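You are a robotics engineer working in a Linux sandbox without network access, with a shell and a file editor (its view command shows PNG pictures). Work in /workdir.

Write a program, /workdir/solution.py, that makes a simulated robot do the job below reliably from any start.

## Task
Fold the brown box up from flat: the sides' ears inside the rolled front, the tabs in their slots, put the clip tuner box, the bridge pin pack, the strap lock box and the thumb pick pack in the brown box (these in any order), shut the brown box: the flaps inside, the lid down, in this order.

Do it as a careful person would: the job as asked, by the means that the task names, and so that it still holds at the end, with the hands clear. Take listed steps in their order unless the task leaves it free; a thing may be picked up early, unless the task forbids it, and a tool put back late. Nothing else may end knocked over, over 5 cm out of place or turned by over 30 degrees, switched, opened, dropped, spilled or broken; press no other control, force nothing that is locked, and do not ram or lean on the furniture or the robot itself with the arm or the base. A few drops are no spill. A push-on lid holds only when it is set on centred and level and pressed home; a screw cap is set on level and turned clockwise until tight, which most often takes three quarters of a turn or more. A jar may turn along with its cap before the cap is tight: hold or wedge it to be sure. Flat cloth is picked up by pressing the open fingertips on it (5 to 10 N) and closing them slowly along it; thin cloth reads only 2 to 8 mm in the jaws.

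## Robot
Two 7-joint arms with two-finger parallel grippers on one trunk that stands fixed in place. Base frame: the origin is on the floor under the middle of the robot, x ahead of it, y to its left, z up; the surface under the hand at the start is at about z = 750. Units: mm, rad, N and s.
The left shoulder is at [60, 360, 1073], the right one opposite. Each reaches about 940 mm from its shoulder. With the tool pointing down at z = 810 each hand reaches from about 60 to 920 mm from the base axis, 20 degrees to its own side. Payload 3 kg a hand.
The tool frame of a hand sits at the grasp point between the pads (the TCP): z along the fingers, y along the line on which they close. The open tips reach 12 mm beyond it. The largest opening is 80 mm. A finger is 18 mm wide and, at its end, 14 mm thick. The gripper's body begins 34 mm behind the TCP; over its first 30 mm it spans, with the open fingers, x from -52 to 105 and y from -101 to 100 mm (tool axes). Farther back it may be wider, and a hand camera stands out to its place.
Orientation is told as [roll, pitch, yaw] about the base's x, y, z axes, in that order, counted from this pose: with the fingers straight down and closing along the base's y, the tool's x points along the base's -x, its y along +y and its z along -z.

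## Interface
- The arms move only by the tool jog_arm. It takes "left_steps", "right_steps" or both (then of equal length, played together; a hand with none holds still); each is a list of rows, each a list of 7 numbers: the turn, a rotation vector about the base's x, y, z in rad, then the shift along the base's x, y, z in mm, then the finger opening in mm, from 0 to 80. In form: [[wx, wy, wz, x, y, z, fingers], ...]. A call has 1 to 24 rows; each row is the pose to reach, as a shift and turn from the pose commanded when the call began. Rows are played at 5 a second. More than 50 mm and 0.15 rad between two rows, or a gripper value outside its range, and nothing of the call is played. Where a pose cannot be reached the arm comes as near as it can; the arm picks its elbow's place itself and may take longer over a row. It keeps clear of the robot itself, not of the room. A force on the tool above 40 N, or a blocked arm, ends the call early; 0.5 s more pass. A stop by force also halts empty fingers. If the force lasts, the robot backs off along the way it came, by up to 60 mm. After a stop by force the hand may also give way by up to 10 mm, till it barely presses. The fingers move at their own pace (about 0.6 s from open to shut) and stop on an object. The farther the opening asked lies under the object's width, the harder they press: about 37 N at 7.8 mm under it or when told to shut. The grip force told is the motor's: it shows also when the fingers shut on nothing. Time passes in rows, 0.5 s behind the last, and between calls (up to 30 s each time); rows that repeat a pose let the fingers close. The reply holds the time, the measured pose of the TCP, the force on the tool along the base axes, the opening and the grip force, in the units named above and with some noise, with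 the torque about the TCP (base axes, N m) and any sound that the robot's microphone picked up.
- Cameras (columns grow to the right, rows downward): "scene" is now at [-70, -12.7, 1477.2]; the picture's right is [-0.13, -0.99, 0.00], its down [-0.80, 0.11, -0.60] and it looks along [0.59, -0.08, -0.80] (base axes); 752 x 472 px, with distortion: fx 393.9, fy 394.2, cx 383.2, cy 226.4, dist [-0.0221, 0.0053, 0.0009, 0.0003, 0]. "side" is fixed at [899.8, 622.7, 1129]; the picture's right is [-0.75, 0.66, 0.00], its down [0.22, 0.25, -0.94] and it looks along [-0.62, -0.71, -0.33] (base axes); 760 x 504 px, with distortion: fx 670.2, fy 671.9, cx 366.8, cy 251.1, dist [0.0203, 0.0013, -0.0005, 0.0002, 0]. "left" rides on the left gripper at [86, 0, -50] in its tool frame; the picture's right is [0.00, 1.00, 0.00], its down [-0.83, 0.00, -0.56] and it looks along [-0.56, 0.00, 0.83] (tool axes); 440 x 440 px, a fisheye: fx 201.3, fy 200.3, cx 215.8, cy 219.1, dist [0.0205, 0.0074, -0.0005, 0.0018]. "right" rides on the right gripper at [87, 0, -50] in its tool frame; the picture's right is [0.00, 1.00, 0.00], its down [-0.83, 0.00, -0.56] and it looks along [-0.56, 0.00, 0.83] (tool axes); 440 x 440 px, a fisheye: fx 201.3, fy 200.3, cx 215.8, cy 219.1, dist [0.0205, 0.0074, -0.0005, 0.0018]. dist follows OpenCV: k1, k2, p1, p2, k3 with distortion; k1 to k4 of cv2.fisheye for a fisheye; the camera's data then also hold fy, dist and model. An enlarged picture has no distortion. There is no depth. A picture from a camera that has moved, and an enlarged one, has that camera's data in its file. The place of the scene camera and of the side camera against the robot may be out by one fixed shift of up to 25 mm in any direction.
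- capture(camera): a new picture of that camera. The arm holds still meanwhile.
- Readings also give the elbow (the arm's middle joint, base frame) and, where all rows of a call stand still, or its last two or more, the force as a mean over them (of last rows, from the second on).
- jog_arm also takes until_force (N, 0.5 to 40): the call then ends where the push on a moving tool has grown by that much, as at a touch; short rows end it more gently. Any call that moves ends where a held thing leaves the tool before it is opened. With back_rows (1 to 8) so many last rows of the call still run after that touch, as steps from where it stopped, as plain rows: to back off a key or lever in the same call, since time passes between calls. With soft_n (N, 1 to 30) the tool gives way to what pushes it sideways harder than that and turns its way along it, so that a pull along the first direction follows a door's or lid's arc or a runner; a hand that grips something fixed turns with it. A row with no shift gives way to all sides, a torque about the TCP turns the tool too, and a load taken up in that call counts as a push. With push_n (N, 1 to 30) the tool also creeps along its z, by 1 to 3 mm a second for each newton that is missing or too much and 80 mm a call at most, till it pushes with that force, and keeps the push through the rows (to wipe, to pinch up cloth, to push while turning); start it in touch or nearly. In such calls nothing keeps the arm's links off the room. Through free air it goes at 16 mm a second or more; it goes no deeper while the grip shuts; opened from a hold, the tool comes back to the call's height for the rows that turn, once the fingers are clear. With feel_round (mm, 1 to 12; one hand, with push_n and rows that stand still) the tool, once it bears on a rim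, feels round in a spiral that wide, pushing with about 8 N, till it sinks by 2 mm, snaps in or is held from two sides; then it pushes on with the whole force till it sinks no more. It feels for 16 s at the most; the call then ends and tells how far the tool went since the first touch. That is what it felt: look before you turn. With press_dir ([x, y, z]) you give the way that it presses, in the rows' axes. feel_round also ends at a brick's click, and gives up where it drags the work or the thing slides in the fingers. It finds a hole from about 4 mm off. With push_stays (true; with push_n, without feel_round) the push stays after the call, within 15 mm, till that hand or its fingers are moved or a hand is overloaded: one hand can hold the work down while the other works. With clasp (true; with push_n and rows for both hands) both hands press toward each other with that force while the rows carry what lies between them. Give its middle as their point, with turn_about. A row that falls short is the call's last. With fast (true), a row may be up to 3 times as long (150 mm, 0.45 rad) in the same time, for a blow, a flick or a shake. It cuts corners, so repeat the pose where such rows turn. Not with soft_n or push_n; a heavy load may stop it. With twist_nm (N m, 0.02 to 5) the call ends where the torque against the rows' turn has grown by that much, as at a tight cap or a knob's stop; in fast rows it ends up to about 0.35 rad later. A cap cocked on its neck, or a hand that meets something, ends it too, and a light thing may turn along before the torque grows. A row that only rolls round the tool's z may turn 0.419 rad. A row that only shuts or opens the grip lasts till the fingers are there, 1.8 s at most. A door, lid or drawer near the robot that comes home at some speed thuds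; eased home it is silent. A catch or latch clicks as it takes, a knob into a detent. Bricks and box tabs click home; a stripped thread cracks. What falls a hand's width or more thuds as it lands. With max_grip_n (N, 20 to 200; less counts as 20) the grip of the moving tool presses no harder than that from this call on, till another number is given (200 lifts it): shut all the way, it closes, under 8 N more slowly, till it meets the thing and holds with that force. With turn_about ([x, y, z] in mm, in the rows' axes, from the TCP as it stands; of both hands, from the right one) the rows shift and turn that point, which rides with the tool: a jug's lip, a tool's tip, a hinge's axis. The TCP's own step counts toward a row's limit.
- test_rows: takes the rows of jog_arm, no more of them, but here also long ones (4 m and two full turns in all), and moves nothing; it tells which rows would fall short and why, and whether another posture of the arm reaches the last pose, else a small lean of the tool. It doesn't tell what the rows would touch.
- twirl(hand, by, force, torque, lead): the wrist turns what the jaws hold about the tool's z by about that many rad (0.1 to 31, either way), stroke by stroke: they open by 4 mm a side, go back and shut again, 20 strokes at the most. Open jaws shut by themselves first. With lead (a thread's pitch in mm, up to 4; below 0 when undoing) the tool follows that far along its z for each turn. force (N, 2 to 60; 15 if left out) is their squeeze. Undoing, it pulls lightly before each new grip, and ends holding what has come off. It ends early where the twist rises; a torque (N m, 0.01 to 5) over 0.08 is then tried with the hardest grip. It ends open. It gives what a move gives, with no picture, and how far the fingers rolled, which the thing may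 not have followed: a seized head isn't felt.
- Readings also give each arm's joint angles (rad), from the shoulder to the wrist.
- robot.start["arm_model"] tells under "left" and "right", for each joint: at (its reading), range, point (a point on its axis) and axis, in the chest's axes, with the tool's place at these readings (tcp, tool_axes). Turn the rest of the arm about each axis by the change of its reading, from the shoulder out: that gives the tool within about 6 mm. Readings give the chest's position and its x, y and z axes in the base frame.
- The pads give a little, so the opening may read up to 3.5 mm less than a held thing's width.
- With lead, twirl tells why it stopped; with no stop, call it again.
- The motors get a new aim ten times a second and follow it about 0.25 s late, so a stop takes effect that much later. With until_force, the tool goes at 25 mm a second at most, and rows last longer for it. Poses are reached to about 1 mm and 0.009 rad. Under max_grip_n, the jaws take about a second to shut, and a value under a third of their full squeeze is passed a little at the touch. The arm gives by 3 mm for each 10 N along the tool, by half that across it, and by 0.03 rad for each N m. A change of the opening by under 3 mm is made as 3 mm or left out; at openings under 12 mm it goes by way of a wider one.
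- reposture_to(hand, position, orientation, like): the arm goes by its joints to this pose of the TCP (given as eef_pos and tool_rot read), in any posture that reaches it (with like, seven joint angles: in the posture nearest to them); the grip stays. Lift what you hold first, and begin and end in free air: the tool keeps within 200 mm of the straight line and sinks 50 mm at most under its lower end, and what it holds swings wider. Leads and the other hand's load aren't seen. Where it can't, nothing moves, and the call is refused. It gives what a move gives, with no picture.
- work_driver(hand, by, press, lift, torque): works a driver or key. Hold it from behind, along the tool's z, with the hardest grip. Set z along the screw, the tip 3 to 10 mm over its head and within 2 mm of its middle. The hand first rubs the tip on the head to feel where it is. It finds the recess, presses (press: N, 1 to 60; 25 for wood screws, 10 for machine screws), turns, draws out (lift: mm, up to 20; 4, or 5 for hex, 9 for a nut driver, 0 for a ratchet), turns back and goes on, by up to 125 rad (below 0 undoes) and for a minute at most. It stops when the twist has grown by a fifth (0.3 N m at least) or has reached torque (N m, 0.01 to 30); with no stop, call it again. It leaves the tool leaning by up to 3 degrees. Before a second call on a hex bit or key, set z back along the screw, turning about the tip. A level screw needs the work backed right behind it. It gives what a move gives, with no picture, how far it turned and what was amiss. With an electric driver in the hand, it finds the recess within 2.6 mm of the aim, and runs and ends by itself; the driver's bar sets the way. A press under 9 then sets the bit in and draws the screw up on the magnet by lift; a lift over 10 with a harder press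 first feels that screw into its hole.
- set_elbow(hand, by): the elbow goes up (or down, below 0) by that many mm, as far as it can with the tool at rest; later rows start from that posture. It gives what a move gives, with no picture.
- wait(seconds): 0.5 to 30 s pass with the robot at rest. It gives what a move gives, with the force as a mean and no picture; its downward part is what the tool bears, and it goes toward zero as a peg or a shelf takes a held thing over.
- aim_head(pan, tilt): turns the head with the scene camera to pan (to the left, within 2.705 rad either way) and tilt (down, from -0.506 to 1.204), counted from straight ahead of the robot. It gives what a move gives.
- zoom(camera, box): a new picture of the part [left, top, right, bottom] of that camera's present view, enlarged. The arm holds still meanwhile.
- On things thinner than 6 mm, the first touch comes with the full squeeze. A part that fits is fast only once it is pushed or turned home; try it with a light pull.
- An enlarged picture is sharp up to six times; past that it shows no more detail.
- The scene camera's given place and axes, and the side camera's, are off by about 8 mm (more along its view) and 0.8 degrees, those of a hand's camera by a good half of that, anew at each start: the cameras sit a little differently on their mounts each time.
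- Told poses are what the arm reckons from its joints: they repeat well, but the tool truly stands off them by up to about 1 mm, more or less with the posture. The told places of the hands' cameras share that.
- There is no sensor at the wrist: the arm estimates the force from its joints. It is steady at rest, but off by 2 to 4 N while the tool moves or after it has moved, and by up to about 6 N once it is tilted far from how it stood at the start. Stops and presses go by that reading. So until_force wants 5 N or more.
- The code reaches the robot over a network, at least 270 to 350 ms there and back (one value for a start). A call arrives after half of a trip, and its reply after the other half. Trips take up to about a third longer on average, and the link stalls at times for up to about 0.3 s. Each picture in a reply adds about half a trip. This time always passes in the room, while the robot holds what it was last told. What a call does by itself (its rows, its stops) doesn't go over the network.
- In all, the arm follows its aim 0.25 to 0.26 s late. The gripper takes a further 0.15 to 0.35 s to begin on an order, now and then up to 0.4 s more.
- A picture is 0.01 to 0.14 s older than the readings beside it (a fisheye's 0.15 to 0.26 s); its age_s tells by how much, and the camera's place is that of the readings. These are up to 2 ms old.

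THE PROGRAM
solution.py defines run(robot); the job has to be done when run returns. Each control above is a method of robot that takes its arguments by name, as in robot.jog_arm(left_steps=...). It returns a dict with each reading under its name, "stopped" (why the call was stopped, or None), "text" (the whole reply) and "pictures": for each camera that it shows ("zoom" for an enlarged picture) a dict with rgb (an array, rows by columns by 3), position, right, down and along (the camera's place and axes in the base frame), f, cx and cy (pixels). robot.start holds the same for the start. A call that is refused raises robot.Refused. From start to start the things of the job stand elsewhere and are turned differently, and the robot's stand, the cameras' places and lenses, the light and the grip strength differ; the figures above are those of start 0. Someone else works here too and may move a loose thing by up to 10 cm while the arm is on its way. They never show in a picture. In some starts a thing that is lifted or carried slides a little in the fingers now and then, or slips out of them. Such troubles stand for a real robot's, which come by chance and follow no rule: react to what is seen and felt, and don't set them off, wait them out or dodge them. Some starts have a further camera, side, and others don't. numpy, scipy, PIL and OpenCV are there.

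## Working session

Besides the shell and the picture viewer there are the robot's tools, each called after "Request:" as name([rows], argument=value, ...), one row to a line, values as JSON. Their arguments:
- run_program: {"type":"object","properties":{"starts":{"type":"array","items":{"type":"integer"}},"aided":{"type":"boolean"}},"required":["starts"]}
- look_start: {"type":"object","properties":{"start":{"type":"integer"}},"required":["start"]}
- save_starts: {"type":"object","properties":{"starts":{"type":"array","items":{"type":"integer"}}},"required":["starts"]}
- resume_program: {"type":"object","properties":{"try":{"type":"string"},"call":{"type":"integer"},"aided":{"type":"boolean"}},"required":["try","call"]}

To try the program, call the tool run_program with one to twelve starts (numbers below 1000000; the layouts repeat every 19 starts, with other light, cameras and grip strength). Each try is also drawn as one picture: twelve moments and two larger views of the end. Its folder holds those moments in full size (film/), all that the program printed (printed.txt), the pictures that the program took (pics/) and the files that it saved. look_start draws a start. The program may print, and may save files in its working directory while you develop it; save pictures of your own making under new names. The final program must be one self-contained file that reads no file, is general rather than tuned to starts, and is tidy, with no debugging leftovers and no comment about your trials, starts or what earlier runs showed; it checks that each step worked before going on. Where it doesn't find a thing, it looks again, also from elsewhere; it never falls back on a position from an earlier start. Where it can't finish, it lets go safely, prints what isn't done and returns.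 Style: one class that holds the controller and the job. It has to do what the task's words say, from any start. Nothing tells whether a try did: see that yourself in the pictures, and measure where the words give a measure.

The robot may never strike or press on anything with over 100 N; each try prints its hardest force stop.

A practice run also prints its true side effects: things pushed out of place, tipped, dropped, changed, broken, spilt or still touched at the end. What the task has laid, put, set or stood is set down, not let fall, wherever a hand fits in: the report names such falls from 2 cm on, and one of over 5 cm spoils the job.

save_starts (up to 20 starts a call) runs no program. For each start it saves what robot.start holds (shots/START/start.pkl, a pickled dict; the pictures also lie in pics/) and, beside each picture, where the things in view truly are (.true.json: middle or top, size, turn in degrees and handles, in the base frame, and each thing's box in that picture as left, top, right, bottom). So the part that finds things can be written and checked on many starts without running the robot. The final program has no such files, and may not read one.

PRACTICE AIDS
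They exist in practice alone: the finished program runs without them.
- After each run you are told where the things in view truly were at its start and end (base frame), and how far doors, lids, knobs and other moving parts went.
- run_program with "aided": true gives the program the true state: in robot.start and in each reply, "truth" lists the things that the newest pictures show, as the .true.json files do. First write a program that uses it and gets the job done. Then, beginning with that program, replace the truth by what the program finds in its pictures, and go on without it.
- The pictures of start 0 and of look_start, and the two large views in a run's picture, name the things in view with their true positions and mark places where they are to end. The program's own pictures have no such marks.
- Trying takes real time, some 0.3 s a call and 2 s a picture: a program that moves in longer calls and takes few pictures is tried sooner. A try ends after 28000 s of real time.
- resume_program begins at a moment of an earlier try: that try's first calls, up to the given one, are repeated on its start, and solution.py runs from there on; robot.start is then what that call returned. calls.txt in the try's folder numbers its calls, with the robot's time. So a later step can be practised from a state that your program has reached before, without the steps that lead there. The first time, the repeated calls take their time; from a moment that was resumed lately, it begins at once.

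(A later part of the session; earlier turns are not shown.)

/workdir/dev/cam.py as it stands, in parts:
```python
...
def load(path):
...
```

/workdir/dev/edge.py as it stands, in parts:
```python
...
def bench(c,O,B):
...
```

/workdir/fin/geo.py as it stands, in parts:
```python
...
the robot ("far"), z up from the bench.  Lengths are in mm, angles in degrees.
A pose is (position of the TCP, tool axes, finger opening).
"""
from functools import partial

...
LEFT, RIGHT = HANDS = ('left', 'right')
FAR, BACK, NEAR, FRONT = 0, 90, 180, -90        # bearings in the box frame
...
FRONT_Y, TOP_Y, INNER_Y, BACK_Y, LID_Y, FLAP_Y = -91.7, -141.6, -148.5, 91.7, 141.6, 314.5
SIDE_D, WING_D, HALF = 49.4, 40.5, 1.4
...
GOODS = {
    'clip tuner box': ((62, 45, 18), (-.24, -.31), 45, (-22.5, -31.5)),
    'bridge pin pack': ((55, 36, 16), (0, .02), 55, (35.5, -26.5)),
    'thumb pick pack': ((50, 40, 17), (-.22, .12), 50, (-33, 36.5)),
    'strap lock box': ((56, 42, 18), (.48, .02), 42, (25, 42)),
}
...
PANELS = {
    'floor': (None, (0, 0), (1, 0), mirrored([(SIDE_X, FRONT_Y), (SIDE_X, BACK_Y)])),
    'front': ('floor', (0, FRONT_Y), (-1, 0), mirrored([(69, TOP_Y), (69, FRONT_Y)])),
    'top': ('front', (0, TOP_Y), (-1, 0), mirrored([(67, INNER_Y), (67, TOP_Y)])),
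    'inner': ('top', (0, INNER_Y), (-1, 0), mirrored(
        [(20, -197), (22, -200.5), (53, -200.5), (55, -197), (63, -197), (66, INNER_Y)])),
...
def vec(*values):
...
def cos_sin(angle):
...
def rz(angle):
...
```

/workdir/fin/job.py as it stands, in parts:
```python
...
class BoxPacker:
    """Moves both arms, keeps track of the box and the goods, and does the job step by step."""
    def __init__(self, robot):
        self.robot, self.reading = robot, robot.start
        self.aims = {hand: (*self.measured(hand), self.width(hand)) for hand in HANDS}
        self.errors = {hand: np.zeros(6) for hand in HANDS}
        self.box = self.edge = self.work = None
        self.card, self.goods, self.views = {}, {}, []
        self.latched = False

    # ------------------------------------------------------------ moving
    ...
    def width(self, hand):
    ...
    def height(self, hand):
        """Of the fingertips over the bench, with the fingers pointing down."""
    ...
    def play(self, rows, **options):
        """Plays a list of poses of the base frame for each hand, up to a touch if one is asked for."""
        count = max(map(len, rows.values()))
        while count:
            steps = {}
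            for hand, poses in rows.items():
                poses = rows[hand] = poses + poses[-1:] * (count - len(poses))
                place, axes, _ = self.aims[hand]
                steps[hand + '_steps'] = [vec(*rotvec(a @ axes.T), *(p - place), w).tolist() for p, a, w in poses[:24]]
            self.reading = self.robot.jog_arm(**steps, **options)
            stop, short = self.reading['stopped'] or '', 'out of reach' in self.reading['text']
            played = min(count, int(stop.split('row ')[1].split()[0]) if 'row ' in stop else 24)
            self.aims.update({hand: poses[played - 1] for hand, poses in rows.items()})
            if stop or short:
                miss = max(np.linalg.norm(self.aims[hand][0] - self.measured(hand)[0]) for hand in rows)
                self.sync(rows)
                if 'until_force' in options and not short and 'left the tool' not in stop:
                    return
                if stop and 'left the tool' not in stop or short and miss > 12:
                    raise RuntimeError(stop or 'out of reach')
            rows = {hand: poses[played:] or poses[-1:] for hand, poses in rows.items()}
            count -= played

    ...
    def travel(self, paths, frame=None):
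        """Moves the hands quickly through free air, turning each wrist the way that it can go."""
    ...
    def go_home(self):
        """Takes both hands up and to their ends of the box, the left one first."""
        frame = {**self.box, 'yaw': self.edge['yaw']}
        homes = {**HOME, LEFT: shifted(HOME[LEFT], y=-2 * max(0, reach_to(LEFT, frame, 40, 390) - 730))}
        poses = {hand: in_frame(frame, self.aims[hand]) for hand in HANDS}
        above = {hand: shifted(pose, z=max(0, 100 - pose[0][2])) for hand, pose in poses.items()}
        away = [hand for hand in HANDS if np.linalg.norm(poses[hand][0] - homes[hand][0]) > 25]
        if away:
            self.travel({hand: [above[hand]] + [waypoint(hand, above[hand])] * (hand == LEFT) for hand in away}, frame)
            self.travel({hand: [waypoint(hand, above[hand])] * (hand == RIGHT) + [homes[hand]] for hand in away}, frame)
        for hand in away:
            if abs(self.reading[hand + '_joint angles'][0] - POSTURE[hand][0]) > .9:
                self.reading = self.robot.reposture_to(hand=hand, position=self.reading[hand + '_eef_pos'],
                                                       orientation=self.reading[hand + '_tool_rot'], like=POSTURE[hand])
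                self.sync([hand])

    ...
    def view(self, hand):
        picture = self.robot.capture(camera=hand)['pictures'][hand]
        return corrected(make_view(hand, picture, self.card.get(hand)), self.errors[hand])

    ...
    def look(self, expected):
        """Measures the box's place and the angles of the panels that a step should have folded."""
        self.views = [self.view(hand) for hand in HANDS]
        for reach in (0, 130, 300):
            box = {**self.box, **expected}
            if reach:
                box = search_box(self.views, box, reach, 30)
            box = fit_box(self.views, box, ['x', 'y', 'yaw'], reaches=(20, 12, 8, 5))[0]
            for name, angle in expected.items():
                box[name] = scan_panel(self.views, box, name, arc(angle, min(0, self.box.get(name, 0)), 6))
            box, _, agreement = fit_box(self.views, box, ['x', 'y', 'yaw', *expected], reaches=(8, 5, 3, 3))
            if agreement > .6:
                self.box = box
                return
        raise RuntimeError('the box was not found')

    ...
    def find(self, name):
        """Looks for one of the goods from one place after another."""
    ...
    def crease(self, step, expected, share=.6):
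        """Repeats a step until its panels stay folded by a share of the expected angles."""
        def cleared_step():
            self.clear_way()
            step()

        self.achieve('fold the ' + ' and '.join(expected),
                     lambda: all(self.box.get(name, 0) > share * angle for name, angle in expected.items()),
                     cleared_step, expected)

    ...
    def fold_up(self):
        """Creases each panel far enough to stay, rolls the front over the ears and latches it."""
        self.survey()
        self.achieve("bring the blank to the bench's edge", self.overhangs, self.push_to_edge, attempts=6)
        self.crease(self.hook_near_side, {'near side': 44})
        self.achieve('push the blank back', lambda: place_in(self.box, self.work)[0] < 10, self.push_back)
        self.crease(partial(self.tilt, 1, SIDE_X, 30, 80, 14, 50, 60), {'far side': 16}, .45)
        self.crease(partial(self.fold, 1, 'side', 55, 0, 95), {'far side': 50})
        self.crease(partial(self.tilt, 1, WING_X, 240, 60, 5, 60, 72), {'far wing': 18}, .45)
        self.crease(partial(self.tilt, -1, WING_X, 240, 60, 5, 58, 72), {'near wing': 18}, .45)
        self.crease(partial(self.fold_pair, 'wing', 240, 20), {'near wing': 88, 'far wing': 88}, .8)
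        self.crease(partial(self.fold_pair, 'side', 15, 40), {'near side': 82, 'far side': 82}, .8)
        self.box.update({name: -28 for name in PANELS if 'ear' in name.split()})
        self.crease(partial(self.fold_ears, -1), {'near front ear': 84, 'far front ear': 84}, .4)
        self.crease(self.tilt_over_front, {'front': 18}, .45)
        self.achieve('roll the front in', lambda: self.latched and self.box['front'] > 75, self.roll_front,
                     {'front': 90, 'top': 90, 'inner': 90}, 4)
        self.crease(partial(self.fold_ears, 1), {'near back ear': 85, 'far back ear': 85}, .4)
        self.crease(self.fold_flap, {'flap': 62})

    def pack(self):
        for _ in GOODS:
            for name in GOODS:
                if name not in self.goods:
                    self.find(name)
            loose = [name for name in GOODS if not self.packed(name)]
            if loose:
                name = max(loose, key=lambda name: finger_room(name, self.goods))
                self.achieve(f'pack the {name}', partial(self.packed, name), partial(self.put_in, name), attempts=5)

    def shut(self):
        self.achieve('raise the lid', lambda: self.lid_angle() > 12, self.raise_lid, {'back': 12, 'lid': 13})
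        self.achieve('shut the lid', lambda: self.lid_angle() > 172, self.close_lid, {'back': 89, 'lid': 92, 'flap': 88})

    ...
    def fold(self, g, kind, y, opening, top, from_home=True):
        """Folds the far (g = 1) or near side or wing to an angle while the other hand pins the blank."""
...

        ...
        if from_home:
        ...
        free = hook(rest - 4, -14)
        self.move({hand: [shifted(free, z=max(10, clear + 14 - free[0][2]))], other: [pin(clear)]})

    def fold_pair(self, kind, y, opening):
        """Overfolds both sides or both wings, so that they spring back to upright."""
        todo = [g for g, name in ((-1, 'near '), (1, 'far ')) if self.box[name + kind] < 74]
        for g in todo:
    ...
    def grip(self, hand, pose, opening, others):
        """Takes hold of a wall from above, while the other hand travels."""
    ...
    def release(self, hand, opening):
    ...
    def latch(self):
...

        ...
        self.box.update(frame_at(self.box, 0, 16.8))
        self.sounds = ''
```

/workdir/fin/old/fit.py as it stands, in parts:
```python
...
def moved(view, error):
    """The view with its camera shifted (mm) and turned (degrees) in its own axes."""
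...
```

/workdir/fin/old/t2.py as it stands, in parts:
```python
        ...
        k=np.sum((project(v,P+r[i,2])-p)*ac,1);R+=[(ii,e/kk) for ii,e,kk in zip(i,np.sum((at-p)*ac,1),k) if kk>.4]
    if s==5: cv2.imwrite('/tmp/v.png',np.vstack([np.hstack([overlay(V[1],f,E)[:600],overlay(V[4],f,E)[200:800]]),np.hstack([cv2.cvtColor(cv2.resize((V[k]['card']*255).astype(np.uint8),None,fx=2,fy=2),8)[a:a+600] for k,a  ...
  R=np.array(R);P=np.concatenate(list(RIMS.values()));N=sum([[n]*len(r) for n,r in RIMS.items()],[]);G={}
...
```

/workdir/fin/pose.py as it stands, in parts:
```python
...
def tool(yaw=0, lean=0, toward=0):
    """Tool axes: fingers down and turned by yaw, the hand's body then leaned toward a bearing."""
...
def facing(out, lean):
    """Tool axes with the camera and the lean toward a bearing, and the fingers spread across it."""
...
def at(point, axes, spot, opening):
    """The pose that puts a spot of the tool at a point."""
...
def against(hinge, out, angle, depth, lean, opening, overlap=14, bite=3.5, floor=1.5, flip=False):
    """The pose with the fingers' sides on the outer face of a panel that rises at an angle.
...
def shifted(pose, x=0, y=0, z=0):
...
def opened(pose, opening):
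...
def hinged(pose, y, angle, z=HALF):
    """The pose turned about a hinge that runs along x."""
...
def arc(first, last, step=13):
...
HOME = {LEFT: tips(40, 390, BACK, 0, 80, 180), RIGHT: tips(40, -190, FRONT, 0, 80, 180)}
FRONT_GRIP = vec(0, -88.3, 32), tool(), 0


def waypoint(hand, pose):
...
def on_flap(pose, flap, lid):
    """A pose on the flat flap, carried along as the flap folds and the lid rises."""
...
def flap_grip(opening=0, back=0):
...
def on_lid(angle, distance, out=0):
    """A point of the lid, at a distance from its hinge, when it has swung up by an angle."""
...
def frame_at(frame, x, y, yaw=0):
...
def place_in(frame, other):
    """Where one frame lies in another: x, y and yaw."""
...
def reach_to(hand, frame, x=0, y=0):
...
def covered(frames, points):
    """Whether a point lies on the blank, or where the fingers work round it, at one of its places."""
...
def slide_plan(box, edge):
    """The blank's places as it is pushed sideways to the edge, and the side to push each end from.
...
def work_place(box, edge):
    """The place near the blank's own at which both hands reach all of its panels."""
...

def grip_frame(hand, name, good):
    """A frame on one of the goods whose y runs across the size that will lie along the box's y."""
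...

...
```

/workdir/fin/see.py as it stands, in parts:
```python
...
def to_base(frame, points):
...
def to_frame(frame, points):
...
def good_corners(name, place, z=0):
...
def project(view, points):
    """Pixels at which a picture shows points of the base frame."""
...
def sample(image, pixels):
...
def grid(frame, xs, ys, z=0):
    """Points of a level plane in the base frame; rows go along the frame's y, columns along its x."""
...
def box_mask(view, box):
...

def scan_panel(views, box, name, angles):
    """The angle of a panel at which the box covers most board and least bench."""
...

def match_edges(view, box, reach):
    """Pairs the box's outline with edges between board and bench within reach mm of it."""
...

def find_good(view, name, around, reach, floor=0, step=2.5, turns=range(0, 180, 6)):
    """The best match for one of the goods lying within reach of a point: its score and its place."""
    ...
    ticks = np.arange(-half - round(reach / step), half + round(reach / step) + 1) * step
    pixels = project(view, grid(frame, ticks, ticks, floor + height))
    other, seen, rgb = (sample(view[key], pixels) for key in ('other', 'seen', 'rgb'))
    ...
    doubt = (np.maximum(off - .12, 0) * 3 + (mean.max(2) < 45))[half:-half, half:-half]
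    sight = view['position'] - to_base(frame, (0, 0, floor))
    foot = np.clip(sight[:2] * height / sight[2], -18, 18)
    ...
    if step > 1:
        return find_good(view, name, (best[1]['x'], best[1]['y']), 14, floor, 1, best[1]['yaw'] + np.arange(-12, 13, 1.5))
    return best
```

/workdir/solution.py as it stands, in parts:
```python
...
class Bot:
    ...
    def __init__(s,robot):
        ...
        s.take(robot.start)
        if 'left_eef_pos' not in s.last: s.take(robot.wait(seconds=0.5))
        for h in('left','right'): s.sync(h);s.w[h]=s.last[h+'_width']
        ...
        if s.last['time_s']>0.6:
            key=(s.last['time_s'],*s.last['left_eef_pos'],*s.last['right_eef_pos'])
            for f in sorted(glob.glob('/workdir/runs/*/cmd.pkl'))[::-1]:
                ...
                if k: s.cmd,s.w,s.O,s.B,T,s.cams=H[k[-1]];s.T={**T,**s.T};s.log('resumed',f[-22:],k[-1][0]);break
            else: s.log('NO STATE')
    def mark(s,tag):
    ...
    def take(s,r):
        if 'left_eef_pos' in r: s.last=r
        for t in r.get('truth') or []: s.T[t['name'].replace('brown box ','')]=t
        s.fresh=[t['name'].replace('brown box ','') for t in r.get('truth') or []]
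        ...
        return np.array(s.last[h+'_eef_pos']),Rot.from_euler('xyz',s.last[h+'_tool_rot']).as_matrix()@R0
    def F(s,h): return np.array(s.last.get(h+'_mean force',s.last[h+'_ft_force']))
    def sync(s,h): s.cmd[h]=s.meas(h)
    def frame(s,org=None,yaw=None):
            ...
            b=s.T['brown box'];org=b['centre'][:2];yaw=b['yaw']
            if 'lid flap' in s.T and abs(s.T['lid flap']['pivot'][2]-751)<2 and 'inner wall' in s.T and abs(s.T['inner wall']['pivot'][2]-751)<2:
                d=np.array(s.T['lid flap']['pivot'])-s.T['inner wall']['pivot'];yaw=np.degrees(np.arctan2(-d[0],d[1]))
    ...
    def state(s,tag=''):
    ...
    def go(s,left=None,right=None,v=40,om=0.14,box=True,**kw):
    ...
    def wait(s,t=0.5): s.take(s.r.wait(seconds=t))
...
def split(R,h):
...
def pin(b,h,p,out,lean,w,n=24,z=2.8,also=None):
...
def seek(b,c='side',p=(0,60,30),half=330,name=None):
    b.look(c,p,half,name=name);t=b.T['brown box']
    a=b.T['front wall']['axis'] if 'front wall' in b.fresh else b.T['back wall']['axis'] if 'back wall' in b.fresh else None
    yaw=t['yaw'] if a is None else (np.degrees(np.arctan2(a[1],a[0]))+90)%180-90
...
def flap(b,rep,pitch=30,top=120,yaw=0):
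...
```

```bash
cd /workdir/fin
python3 - <<'E'
s=open('job.py').read()
s=s.replace("""        self.sounds = ''
""","""        self.clicks = 0
        for _ in range(3):
            for _ in range(5):
                self.move({RIGHT: [fingers(12, 0)] * 3})
                if self.width(RIGHT) < 10.5:
                    break
                self.move({RIGHT: [fingers(12, min(80, self.width(RIGHT) + 6))] * 2})
            self.move({RIGHT: [fingers(z, 0) for z in (6, 6, 9)] + [fingers(z, 15) for z in (9, 9, 3, 0, 0, 12)]}, 3)
            if self.clicks > 1:
                break
        self.release(RIGHT, 24)

    def fold_flap(self):
        \"\"\"Pitches the box until the left hand can take the flat flap, then overfolds the flap.\"\"\"
        def pitched(pose, angle):
            return shifted(hinged(pose, -93, angle, 0), z=.6 * angle)

        ready, shares = pitched(flap_grip(50, 50), 30), np.arange(1, 9) / 8
        self.grip(RIGHT, FRONT_GRIP, 34, {LEFT: [(vec(0, 330, 330), tool(0, 30, BACK), 50), ready]})
        self.move({RIGHT: [pitched(FRONT_GRIP, angle) for angle in arc(0, 30, 7)]})
        self.move({LEFT: [pitched(flap_grip(50), 30)]}, 25)
        self.move({LEFT: [pitched(flap_grip(), 30)] * 2})
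        self.move({RIGHT: [pitched(FRONT_GRIP, 30 - 30 * k) for k in shares],
                   LEFT: [pitched(on_flap(flap_grip(), 70 * k, 8 * k), 30 - 30 * k) for k in shares]}, 48)
        free = opened(FRONT_GRIP, 30)
        self.move({RIGHT: [free, free, shifted(free, z=70), shifted(free, y=-80, z=100)]})
        self.move({LEFT: [on_flap(flap_grip(), angle, 8) for angle in [*arc(70, 120, 7)] + [120] * 10 + [*arc(120, 62, 7)]]
                   + [on_flap(flap_grip(20, back), 62, 8) for back in (0, 0, 60)]})

    # ------------------------------------------------------------ the goods

    def packed(self, name):
        if name not in self.goods:
            return False
        x, y, _ = to_frame(self.box, good_corners(name, self.goods[name])).T
        return abs(x).max() < 63 and -78 < y.min() and y.max() < 85

    def pick(self, name):
        \"\"\"Looks at one of the goods from close by and takes it up; gives the hand and the place.\"\"\"
        for _ in range(3):
            if name not in self.goods:
                self.find(name)
            hand, yaw = (RIGHT, 45) if place_in(self.box, self.goods[name])[1] < 80 else (LEFT, -45)
            frame = grip_frame(name, self.goods.pop(name), self.edge['yaw'] + yaw)
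            self.travel({hand: [over_good(61, 80)]}, frame)
            if self.spot(name, [self.view(hand)], (frame['x'], frame['y']), 130):
                if np.hypot(*place_in(frame, self.goods[name])[:2]) < 25:
                    break
                self.go_home()
        else:
            raise RuntimeError(f'the {name} does not lie where it was seen')
        frame, across = grip_frame(name, self.goods.pop(name), frame['yaw']), GOODS[name][2]
        self.move({hand: [over_good(26, across + 14)] * 2}, frame=frame)
        if not self.lower(hand, frame, 0, across + 14, 4):
            raise RuntimeError('a finger came down on something')
        self.move({hand: [over_good(0, 0)] * 3}, frame=frame)
        if abs(self.width(hand) - across + 1) > 5:
            raise RuntimeError(f'the {name} is not between the fingers')
        self.move({hand: [over_good(61, 0)]}, frame=frame)
        return hand, frame

    def lower(self, hand, frame, z, opening, slack):
        \"\"\"Goes down over a frame until a touch; tells whether the hand came within slack of height z.\"\"\"
        for _ in range(2):
            self.move({hand: [over_good(z, opening)]}, 5, frame, until_force=8)
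            if self.height(hand) < over_good(z, 0)[0][2] - 12 + slack:
                return True
        return False

    def carry(self, name, target, floor=0):
        \"\"\"Sets one of the goods down at a frame, or back where it was if something is in the way.\"\"\"
        hand, origin = self.pick(name)
        for frame, z in ((target, floor), (origin, 0)):
            self.travel({hand: [over_good(61, 0)]}, frame)
            if self.width(hand) < 20:
                raise RuntimeError(f'the {name} slipped out')
            if self.lower(hand, frame, z - 3, 0, 12):
                break
            self.move({hand: [over_good(61, 0)]}, frame=frame)
        else:
            raise RuntimeError(f'the {name} cannot be set down')
        self.release(hand, GOODS[name][2] + 6)
        return hand

    def put_in(self, name):
        \"\"\"Sets one of the goods into its place in the box, then looks into the box.\"\"\"
        hand = self.carry(name, frame_at(self.box, *GOODS[name][3]), 2 * HALF)
        self.travel({hand: [(vec(60, 0, 150), tool(), 80)]})
        view = self.view(hand)
        for inside in [name] + [other for other in GOODS if self.packed(other)]:
            self.goods.pop(inside, None)
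            self.spot(inside, [view], (self.box['x'], self.box['y']), 80)

    def clear_way(self):
        \"\"\"Sets aside the goods that lie where the blank or the fingers have to go.\"\"\"
        for _ in range(6):
            for name in GOODS:
                self.spot(name, self.views)
            way = self.way()
            blocking = [name for name, good in self.goods.items() if covered(way, good_corners(name, good))]
            if not blocking:
                return
            name = max(blocking, key=partial(finger_room, self.goods))
            self.carry(name, self.free_spot(self.goods[name], way))
            self.go_home()
            self.look({})

    def free_spot(self, good, way):
        \"\"\"The patch of bare bench, off the blank's way and within reach, that is nearest to one of the goods.\"\"\"
        spots = [frame_at(self.edge, x, y) for x in range(50, 300, 15) for y in range(-600, 750, 15)]
        for spot in sorted(spots, key=lambda spot: np.hypot(*place_in(good, spot)[:2])):
            patch = grid(spot, np.arange(-40, 41, 4), np.arange(-52, 53, 4))
            hand = RIGHT if place_in(self.box, good)[1] < 80 else LEFT
            if (250 < reach_to(hand, spot) < 760 and not covered(way, patch[:, 1:-1][2:-2])
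                    and max(sample(view['wood'], project(view, patch)).mean() for view in self.views) > .97):
                return spot
        raise RuntimeError('there is no free room on the bench')

    # ------------------------------------------------------------ the lid

    def lid_angle(self):
        return self.box.get('back', 0) + self.box.get('lid', 0)

    def raise_lid(self):
        \"\"\"Swings the lid up by its flap, far enough for it to stay off the bench.\"\"\"
        def held(lid, opening=0, back=0):
            return on_flap(flap_grip(opening, back + 4), 72 - .55 * lid, lid)

        self.grip(RIGHT, SIDE_GRIP, 30, {LEFT: [held(0, 30, 50)]})
        self.move({LEFT: [held(0, 30)]}, 20)
        self.move({LEFT: [held(0)] * 2})
        self.move({LEFT: [held(lid) for lid in [*arc(6, 60, 6)] + [60] * 4 + [*arc(54, 24, 6)]]
                   + [held(24, 24, back) for back in (0, 0, 60)]})
        self.release(RIGHT, 30)

    def close_lid(self):
        \"\"\"Swings the lid over with the left hand and presses it down while the right tucks the flap in.\"\"\"
        def behind(angle, bite=2):
            return against(on_lid(angle, 0), BACK, angle, FLAP_Y - LID_Y, 25, 0, np.interp(angle, (60, 110), (18, 35)), bite)

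        def on_top(angle, lean, distance=71):
            out = HALF + max(0, 15.3 * cos_sin(180 - angle - lean)[1])
            return at(on_lid(angle, distance, out), tool(0, lean, BACK), (0, -40, 12), 80)

        def in_front(y, z, lean):
            return at((0, y, z), facing(FRONT, lean), (-8.8, 0, 12), 0)

        first, free = min(self.lid_angle(), 110), opened(SIDE_GRIP, 30)
        self.grip(RIGHT, SIDE_GRIP, 30, {LEFT: [shifted(behind(first, -25), z=70)]})
        self.move({LEFT: [behind(first, -25)] + [behind(angle) for angle in arc(first, 120, 9)]})
        self.travel({LEFT: [opened(on_top(118, 30, 125), 0)]})
        self.move({LEFT: [on_top(118, 30, 125)] * 2})
        self.move({LEFT: [on_top(120, 33, 100), on_top(126, 33, 78), on_top(135, 33)]}, 20)
        self.move({RIGHT: [free, free, shifted(free, y=-45, z=45), in_front(-125, 72, 10)]}, 35)
        self.move({LEFT: [on_top(147, 30), on_top(158, 25)]}, 10)
        self.move({RIGHT: [in_front(-100, 66, 12), in_front(-88, 60, 15), in_front(-77, 57, 17)]}, 8)
        self.move({LEFT: [on_top(165, 24), on_top(170, 24)]}, 5)
        self.move({RIGHT: [in_front(-100, 62, 17), in_front(-140, 110, 17)]}, 25)
        self.move({LEFT: [on_top(175, 14), on_top(180, 6), on_top(181.5, 4), on_top(181.5, 4)]}, 4)
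        self.move({LEFT: [shifted(on_top(180, 4), z=z) for z in (5, 80)]}, 25)


def run(robot):
    BoxPacker(robot).run()
""")
s=s.replace("        self.latched = False\n","        self.clicks = 0\n").replace("self.latched and","self.clicks and")
s=s.replace("""            stop, short = self.reading""","""            self.clicks += (self.reading.get('heard') or '').count('click')
            stop, short = self.reading""")
s=s.replace("""            for name, angle in expected.items():
                box[name] = scan_panel(self.views, box, name, arc(angle, min(0, self.box.get(name, 0)), 6))
""","""            box = likeliest(self.views, box, [{name: k * angle for name, angle in expected.items()} for k in arc(1, 0, .1)])
            for name, angle in expected.items():
                angles = sorted(arc(angle, min(0, self.box.get(name, 0)), 6), key=lambda a: abs(a - box[name]))
                box = likeliest(self.views, box, [{name: a} for a in angles])
""")
s=s.replace("""        self.box.update({name: -28 for name in PANELS if 'ear' in name.split()})
""","")
s=s.replace("""other: [pin(clear)]})

""","""other: [pin(clear)]})
        if kind == 'side' and top > 120:
            self.box.update({ear: -28 for ear, panel in PANELS.items() if panel[0] == name})

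""")
s=s.replace("{'front': 90, 'top': 90, 'inner': 90}, 4)","dict.fromkeys(('front', 'top', 'inner', 'near side', 'far side'), 90), 4)")
i=s.index("    def pack(self):");j=s.index("    def shut(self):")
s=s[:i]+'''    def pack(self):
        for _ in range(8):
            for name in GOODS:
                if name not in self.goods:
                    self.find(name)
            loose = [name for name in GOODS if not self.packed(name)]
            if not loose:
                return
            name = max(loose, key=partial(finger_room, self.goods))
            self.achieve(f'pack the {name}', partial(self.packed, name), partial(self.put_in, name), attempts=5)
        raise RuntimeError('the goods do not stay in the box')

'''+s[j:]
open('job.py','w').write(s)

s=open('pose.py').read()
i=s.index("def grip_frame")
s=s[:i]+'''def grip_frame(name, good, yaw):
    """A frame on one of the goods, near a yaw, whose y runs along the size that will lie along the box's y."""
    size, _, across, _ = GOODS[name]
    return {**good, 'yaw': yaw + (good['yaw'] + 90 * (across == size[0]) - yaw + 90) % 180 - 90}


def over_good(z, opening):
    """In a grip frame, the pose that holds one of the goods at height z."""
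    return vec(0, 0, 19 + z), tool(), opening


def finger_room(goods, name):
    """How far the open fingers round one of the goods stay from the others."""
    ys = GOODS[name][2] / 2 + vec(7, 15, 23)
    fingers = grid(grip_frame(name, goods[name], 0), (-9, 0, 9), [*ys, *-ys])
    return min([20] + [np.min(np.max(np.abs(to_frame(good, fingers))[..., :2] - vec(*GOODS[other][0][:2]) / 2, -1))
                       for other, good in goods.items() if other != name])
'''
s=s.replace("FRONT_GRIP = vec(0, -88.3, 32), tool(), 0\n","FRONT_GRIP = vec(0, -88.3, 32), tool(), 0\nSIDE_GRIP = vec(69.5, -60, 40), facing(FRONT, 30), 0\n")
open('pose.py','w').write(s)

s=open('see.py').read()
i=s.index("def scan_panel");j=s.index("def match_edges")
s=s[:i]+'''def likeliest(views, box, changes):
    """The box with that change by which it covers most board and least bench; earlier ones go first."""
    maps = [view['card'] - view['wood'] for view in views]
    scores = [sum(np.sum(box_mask(view, {**box, **change}) * board) for view, board in zip(views, maps)) - 3 * i
              for i, change in enumerate(changes)]
    return {**box, **changes[np.argmax(scores)]}


'''+s[j:]
s=s.replace("reach, floor=0, step=2.5","reach, step=2.5").replace("floor + height","height").replace("to_base(frame, (0, 0, floor))","to_base(frame, (0, 0, 0))").replace("14, floor, 1,","14, 1,")
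open('see.py','w').write(s)
s=open('geo.py').read()
s=s.replace("from functools","from contextlib import suppress\nfrom functools")
open('geo.py','w').write(s)
E
cat > dev.py <<'E'


# ================================================================ development only
import glob, pickle, time, traceback, json
cv2.setNumThreads(1)
AB = lambda n: ''.join(w[0] if len(n.split()) > 1 else w[:2] for w in n.split())


def tname(n):
    n = n.replace('brown box ', '').replace('right ', 'far ').replace('left ', 'near ').replace('lid wing', 'wing')
    return {'front wall': 'front', 'wall top': 'top', 'inner wall': 'inner', 'back wall': 'back', 'lid flap': 'flap'}.get(n, n)


class Spy:
    def __init__(s, robot, job):
        s.r, s.job, s.start, s.Refused = robot, job, robot.start, robot.Refused

    def __getattr__(s, name):
        def call(**kw):
            try:
                r = getattr(s.r, name)(**kw)
            except s.Refused as e:
                s.job.log('  REFUSED', name, str(e)[:200]); raise
            s.job.saw(name, kw, r)
            return r
        return call


class Dev(BoxPacker):
    STOP = None; SHOTS = ()

    def __init__(s, robot):
        s.f = open('log.txt', 'w'); s.T = {}; s.fresh = set(); s.finished = []; s.hist = {}; s.now = 0; s.peak = {}; s.looks = []; s.pics = []; s.scams = {}; s.n = 0
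        start = robot.start
        if 'left_eef_pos' not in start: start = robot.start = robot.wait(seconds=.5)
        super().__init__(Spy(robot, s))
        s.saw('start', {}, start)
        if start['time_s'] > .6:
            key = (start['time_s'], *start['left_eef_pos'], *start['right_eef_pos'])
            for f in sorted(glob.glob('/workdir/runs/*/state.pkl'))[::-1]:
                try: H = pickle.load(open(f, 'rb'))
                except Exception: continue
                k = [k for k in H if np.abs(np.subtract(k, key)).max() < .6]
                if k:
                    s.__dict__.update(H[k[-1]]); s.log('resumed', f[-28:], s.finished[-1:]); s.views = [s.view(h) for h in HANDS]; break
            else: s.log('NO STATE')

    def log(s, *a):
        print(*[np.round(x, 1) if isinstance(x, (np.ndarray, float)) else x for x in a], file=s.f, flush=True)

    def saw(s, name, kw, r):
        s.now = r.get('time_s', s.now)
        for t in r.get('truth') or []:
            if r.get('pictures'): s.T[tname(t['name'])] = t; s.fresh.add(tname(t['name']))
        for c, p in (r.get('pictures') or {}).items():
            if c in HANDS: s.pics.append((c, {**p, 'rgb': cv2.imencode('.png', p['rgb'])[1]}))
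            elif c != 'zoom': s.scams[c] = {**p, 'rgb': np.zeros(p['rgb'].shape[:2] + (0,))}
        for h in HANDS:
            if h + '_ft_force' in r: s.peak[h] = max(s.peak.get(h, 0), np.linalg.norm(r[h + '_ft_force']))
        extra = [l[:170] for l in r['text'].split('\n') if 'out of reach' in l or l.startswith('heard')]
        if r.get('stopped') and not ('until_force' in kw and 'limit' not in r['stopped']): extra.append(r['stopped'][:90])
        if extra:
            where = [f.name + ':' + str(f.lineno) for f in traceback.extract_stack() if f.name not in ('call', 'saw', 'play', 'move', 'travel', 'logged')][-1]
            s.log('  !', s.now, where, *extra)
            if s.box and not extra[0].startswith('heard'): s.hands(r)
        elif name == 'reposture_to': s.log('  reposture', kw['hand'])

    def hands(s, r=None):
        r = r or s.reading
        s.log('    ', *[f"{h[0]}{np.round(to_frame(s.box, r[h + '_eef_pos'])).astype(int)} w{r[h + '_width']} F{np.round(rz(-s.box['yaw']) @ r[h + '_ft_force']).astype(int)} q{np.round(r[h + '_joint angles'], 1)}" for h in HANDS])

    def shot(s, name, p=(0, 60, 50), half=300):
        c = 'side' if 'side' in s.scams else 'scene'; cam = s.scams[c]; P = to_base(s.box, p)
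        u, v = project({**cam, 'axes': np.array([cam['right'], cam['down'], cam['along']]).T}, P)
        k = half * cam['f'] / np.linalg.norm(P - cam['position']); H, W = cam['rgb'].shape[:2]
        s.fresh = set()
        try: r = s.robot.zoom(camera=c, box=[int(max(0, u - k)), int(max(0, v - k * H / W)), int(min(W, u + k)), int(min(H, v + k * H / W))])
        except s.robot.Refused: return
        s.n += 1; cv2.imwrite(f'v_{s.n:02d}{name}.jpg', r['pictures']['zoom']['rgb'][:, :, ::-1])
        b = s.T.get('brown box')
        s.log('  shot', s.n, name, *[f"{AB(n)}={s.T[n]['now']:.0f}" for n in PANELS if n in s.fresh and 'now' in s.T[n]], b and np.round(to_frame(s.box, b['centre'])), b and b['yaw'] - round(s.box['yaw']))

    def move(s, *a, **k):
        super().move(*a, **k)
        who = traceback.extract_stack()[-2].name
        if who in s.SHOTS: s.shot(who[:9]); s.hands()

    def true_box(s):
        b = s.T.get('brown box')
        if not b or 'brown box' not in s.fresh: return None
        return {'x': b['centre'][0], 'y': b['centre'][1], 'yaw': b['yaw'], **{n: s.T[n]['now'] for n in PANELS if n in s.fresh and 'now' in s.T[n]}}

    def report(s, before, expected):
        t = s.true_box(); x, y, yaw = place_in(s.edge, s.box)
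        o = [f'at({x:.0f},{s.box["y"]:.0f},{yaw:.1f})']
        if before: o.append('moved(%.0f,%.0f,%.1f)' % place_in(before, s.box))
        if t: o.append('err(%.1f,%.1f,%.1f)' % place_in(t, s.box))
        o += [f"{AB(n)}={s.box.get(n, 0):.0f}" + (f"/{t[n]:.0f}" if t and n in t else '') for n in PANELS if n in expected or t and n in t and abs(t[n] - s.box.get(n, 0)) > 9]
        s.log('  look', s.now, *o, f'q{LAST[0]:.2f}', 'F%.0f,%.0f' % (s.peak[LEFT], s.peak[RIGHT])); s.peak = {h: 0 for h in HANDS}

    def look(s, expected):
        s.fresh = set(); before = dict(s.box)
        try: super().look(expected)
        finally:
            s.looks.append(dict(pics=s.pics[-2:], before=before, expected=expected, truth=s.true_box(), T=dict(s.T), errors=s.errors, card=s.card, box=dict(s.box))); s.pics = []
            pickle.dump(s.looks, open('looks.pkl', 'wb')); s.report(before, expected)

    def spot(s, name, views, around=None, reach=300):
        old = s.goods.get(name); ok = super().spot(name, views, around, reach); t = s.T.get(name); g = s.goods.get(name)
        e = t and g and (*place_in({'x': t['centre'][0], 'y': t['centre'][1], 'yaw': 0}, g)[:2], (g['yaw'] - t['yaw'] + 90) % 180 - 90)
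        if around is not None or not ok and not old or ok and old and np.hypot(*place_in(old, g)[:2]) > 15 or e and name in s.fresh and np.hypot(*e[:2]) > 8:
            s.log('  spot', AB(name), ok, reach, f'{BEST[0]:.2f}', g and 'at(%.0f,%.0f,%.0f)' % place_in(s.box, g), e and 'err(%.1f,%.1f,%.1f)' % e, '' if name in s.fresh else 'stale')
        BEST[0] = 0
        return ok

    def carry(s, name, target, floor=0):
        if not floor: s.log('  park', AB(name), 'at(%.0f,%.0f,%.0f)' % place_in(s.box, target))
        return super().carry(name, target, floor)

    def survey(s):
        if s.work: return
        super().survey(); s.report(None, {})
        s.log('  edge', np.array(place_in({'x': 0, 'y': 0, 'yaw': s.edge['yaw']}, s.edge)[0]), float(s.edge['yaw']), 'work(%.0f,%.0f)' % (s.work['x'], s.work['y']), len(s.goods))
        s.mark('survey')

    def mark(s, what):
        s.finished.append(what); l = s.reading = s.robot.wait(seconds=.5)
        s.hist[(l['time_s'], *l['left_eef_pos'], *l['right_eef_pos'])] = pickle.loads(pickle.dumps({k: getattr(s, k) for k in ('aims', 'errors', 'box', 'edge', 'work', 'card', 'goods', 'clicks', 'finished', 'T', 'scams')}))
        pickle.dump(s.hist, open('state.pkl', 'wb')); s.log('MARK', l['time_s'], what)

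    def achieve(s, what, done, step, expected=None, attempts=3):
        key = what + ' ' + ','.join(map(str, (expected or {}).values()))
        if key in s.finished: return
        def logged():
            try: step()
            except RuntimeError as e:
                s.log('  TROUBLE', str(e)[:80]); s.hands(); s.shot('trouble'); raise
        super().achieve(what, done, logged, expected, attempts); s.mark(key)
        if s.STOP and s.STOP in what: raise SystemExit


LAST, BEST, _fit, _good = [0], [0], fit_box, find_good
def fit_box(*a, **k):
    r = _fit(*a, **k); LAST[0] = r[2]; return r
def find_good(*a, **k):
    r = _good(*a, **k); BEST[0] = max(BEST[0], r[0]); return r


def run(robot):
    job = Dev(robot)
    try: job.run()
    except SystemExit: pass
    except Exception: job.log(traceback.format_exc())
    if job.box: job.shot('end')
    job.log('END', job.now, round(time.process_time()))
E
cat > mk.sh <<'E'
#!/bin/bash
# mk.sh            -> final program;  mk.sh dev ["python lines"] -> with the logging subclass
cd /workdir/fin; cat geo.py see.py pose.py job.py > P.py
if [ "$1" = dev ]; then (cat P.py dev.py; echo "$2") > ../solution.py; else cp P.py ../solution.py; fi
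python3 -c "import ast;ast.parse(open('/workdir/solution.py').read())"; wc -l ../solution.py
E
chmod +x mk.sh; ./mk.sh dev
cat > t5.py <<'E'
import pickle,glob,json
from P import *
E={0:297,1:368,2:290,3:305,4:262,5:217,6:317,7:254,8:358,9:437,10:224,11:311,12:236,13:287,14:263,15:354,17:212,18:231}
for s in range(19):
    T={t['name']:t for f in glob.glob(f'/workdir/shots/{s}/pics/*.true.json') for t in json.load(open(f))['things']}
    f=lambda t:dict(x=t['centre'][0],y=t['centre'][1],yaw=t['yaw'])
    box=f(T['brown box']);edge=dict(x=E[s],y=box['y'],yaw=0) if s in E else frame_at(dict(x=0,y=0,yaw=-44.5),278,398)
    w=work_place(box,edge);fr,sides=slide_plan(box,edge);way=fr+[frame_at(edge,92,place_in(edge,w)[1]),w]
    print(s,np.round(place_in(edge,fr[-1])),np.round(place_in(fr[-1],w)),round(w['x']),round(w['y']),list(sides.values()),[n for n in GOODS if n in T and covered(way,good_corners(n,f(T[n])))],[n for n in GOODS if n not in T])
E
python3 t5.py
```

```text
1366 ../solution.py
0 [92. -2.  0.] [41. 20.  0.] 430 -164 [np.float64(1.0), np.float64(1.0)] ['bridge pin pack', 'thumb pick pack'] []
1 [92.  0.  0.] [13.  0.  0.] 473 -80 [np.float64(1.0), np.float64(1.0)] [] []
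2 [92. 15.  0.] [48.  0.  0.] 430 -59 [np.float64(1.0), np.float64(1.0)] ['bridge pin pack', 'thumb pick pack', 'strap lock box'] []
3 [92. -4.  0.] [33.  0.  0.] 430 -104 [np.float64(1.0), np.float64(1.0)] ['clip tuner box'] []
4 [92.  4.  0.] [73.  0.  0.] 427 -118 [np.float64(1.0), np.float64(1.0)] ['bridge pin pack'] []
5 [92.  3.  0.] [73.  0.  0.] 382 7 [np.float64(1.0), np.float64(1.0)] [] []
6 [92. -9.  0.] [21.  0.  0.] 430 -31 [np.float64(1.0), np.float64(-1.0)] ['clip tuner box'] []
7 [92. -4.  0.] [73.  0.  0.] 419 -36 [np.float64(1.0), np.float64(-1.0)] ['clip tuner box', 'thumb pick pack'] []
8 [92. -2.  0.] [13.  0.  0.] 463 -167 [np.float64(1.0), np.float64(1.0)] [] []
9 [92.  7.  0.] [13.  0.  0.] 542 -46 [np.float64(1.0), np.float64(1.0)] ['bridge pin pack', 'thumb pick pack'] []
10 [92. -9.  0.] [73.  0.  0.] 389 -80 [np.float64(1.0), np.float64(1.0)] ['clip tuner box', 'thumb pick pack', 'strap lock box'] []
11 [92.  8.  0.] [27.  0.  0.] 430 -124 [np.float64(1.0), np.float64(1.0)] ['thumb pick pack', 'strap lock box'] []
12 [ 92. -18.   0.] [73.  0.  0.] 401 -80 [np.float64(1.0), np.float64(1.0)] ['clip tuner box', 'strap lock box'] []
13 [92. 15.  0.] [51.  0.  0.] 430 12 [np.float64(1.0), np.float64(1.0)] ['bridge pin pack', 'thumb pick pack'] []
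14 [ 92. -10.   0.] [73. 10.  0.] 428 -157 [np.float64(1.0), np.float64(-1.0)] ['clip tuner box', 'bridge pin pack', 'thumb pick pack', 'strap lock box'] []
15 [92. -9.  0.] [13.  0.  0.] 459 -56 [np.float64(1.0), np.float64(1.0)] ['clip tuner box'] []
16 [92. -3.  0.] [  60. -200.    0.] 443 -162 [np.float64(1.0), np.float64(1.0)] ['clip tuner box', 'bridge pin pack', 'thumb pick pack', 'strap lock box'] []
17 [92.  8.  0.] [73.  0.  0.] 377 29 [np.float64(1.0), np.float64(1.0)] ['clip tuner box', 'bridge pin pack', 'thumb pick pack'] []
18 [92.  4.  0.] [ 73. 100.   0.] 396 -123 [np.float64(1.0), np.float64(1.0)] ['clip tuner box', 'bridge pin pack', 'thumb pick pack'] []
```

```bash
cd /workdir/fin; wc -l geo.py see.py pose.py job.py dev.py; cat > show.py <<'E'
"""show.py RUN [start ...] [-t N] [-p pattern]: logs of a batch; montage of shots in /tmp/v.png"""
import sys,glob,os,re,cv2,numpy as np
a=sys.argv[1:];opt={}
for k in('-t','-p','-g'):
    if k in a: i=a.index(k);opt[k]=a[i+1];del a[i:i+2]
run=a[0] if a and a[0]!='-' else sorted(glob.glob('/workdir/runs/*'))[-1].split('/')[-1][:3]
ds=sorted(glob.glob(f'/workdir/runs/{int(run):03d}_*'),key=lambda d:int(d.split('start')[-1]))
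if a[1:]: ds=[d for d in ds if d.split('start')[-1] in a[1:]]
fs=[]
for d in ds:
    C={}
    if os.path.exists(d+'/calls.txt'): C={l.split()[1]:l.split()[0] for l in open(d+'/calls.txt') if ' wait' in l}
    L=open(d+'/log.txt').read().rstrip().split('\n') if os.path.exists(d+'/log.txt') else []
    o=[]
    for l in L:
        if l.startswith('MARK'):
            t=l.split()[1];m=f" #{C.get(t,'?')} "+' '.join(l.split()[2:])[:22].replace('fold the ','')
            if o and o[-1].startswith('  look'): o[-1]+=m;continue
            l='MARK'+m
        o.append(l)
    if '-g' in opt: o=[l for l in o if re.search(opt['-g'],l)]
    print('==',d.split('/')[-1]);print('\n'.join(l.replace('  look ',' ') for l in o[-int(opt.get('-t',999)):]))
    fs+=[f for f in sorted(glob.glob(d+'/v_*.jpg')) if re.search(opt.get('-p','.'),os.path.basename(f))]
if fs:
    fs=fs[:20];n=len(fs);c=1 if n==1 else 2 if n<=4 else 3 if n<=9 else 4;w=min(700,1400//c);h=w*2//3;ims=[]
    for f in fs:
        im=cv2.imread(f);k=min(w/im.shape[1],h/im.shape[0]);im=cv2.resize(im,None,fx=k,fy=k,interpolation=cv2.INTER_AREA);o=np.zeros((h,w,3),np.uint8);o[:im.shape[0],:im.shape[1]]=im[:h,:w]
        cv2.putText(o,f.split('start')[-1][:-4].replace('/v_',' '),(5,18),0,.55,(0,255,255),2);ims.append(o)
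    while len(ims)%c: ims.append(ims[0]*0)
    cv2.imwrite('/tmp/v.png',np.vstack([np.hstack(ims[i:i+c]) for i in range(0,len(ims),c)]))
E
```

```text
   95 geo.py
  294 see.py
  173 pose.py
  648 job.py
  155 dev.py
 1365 total
```

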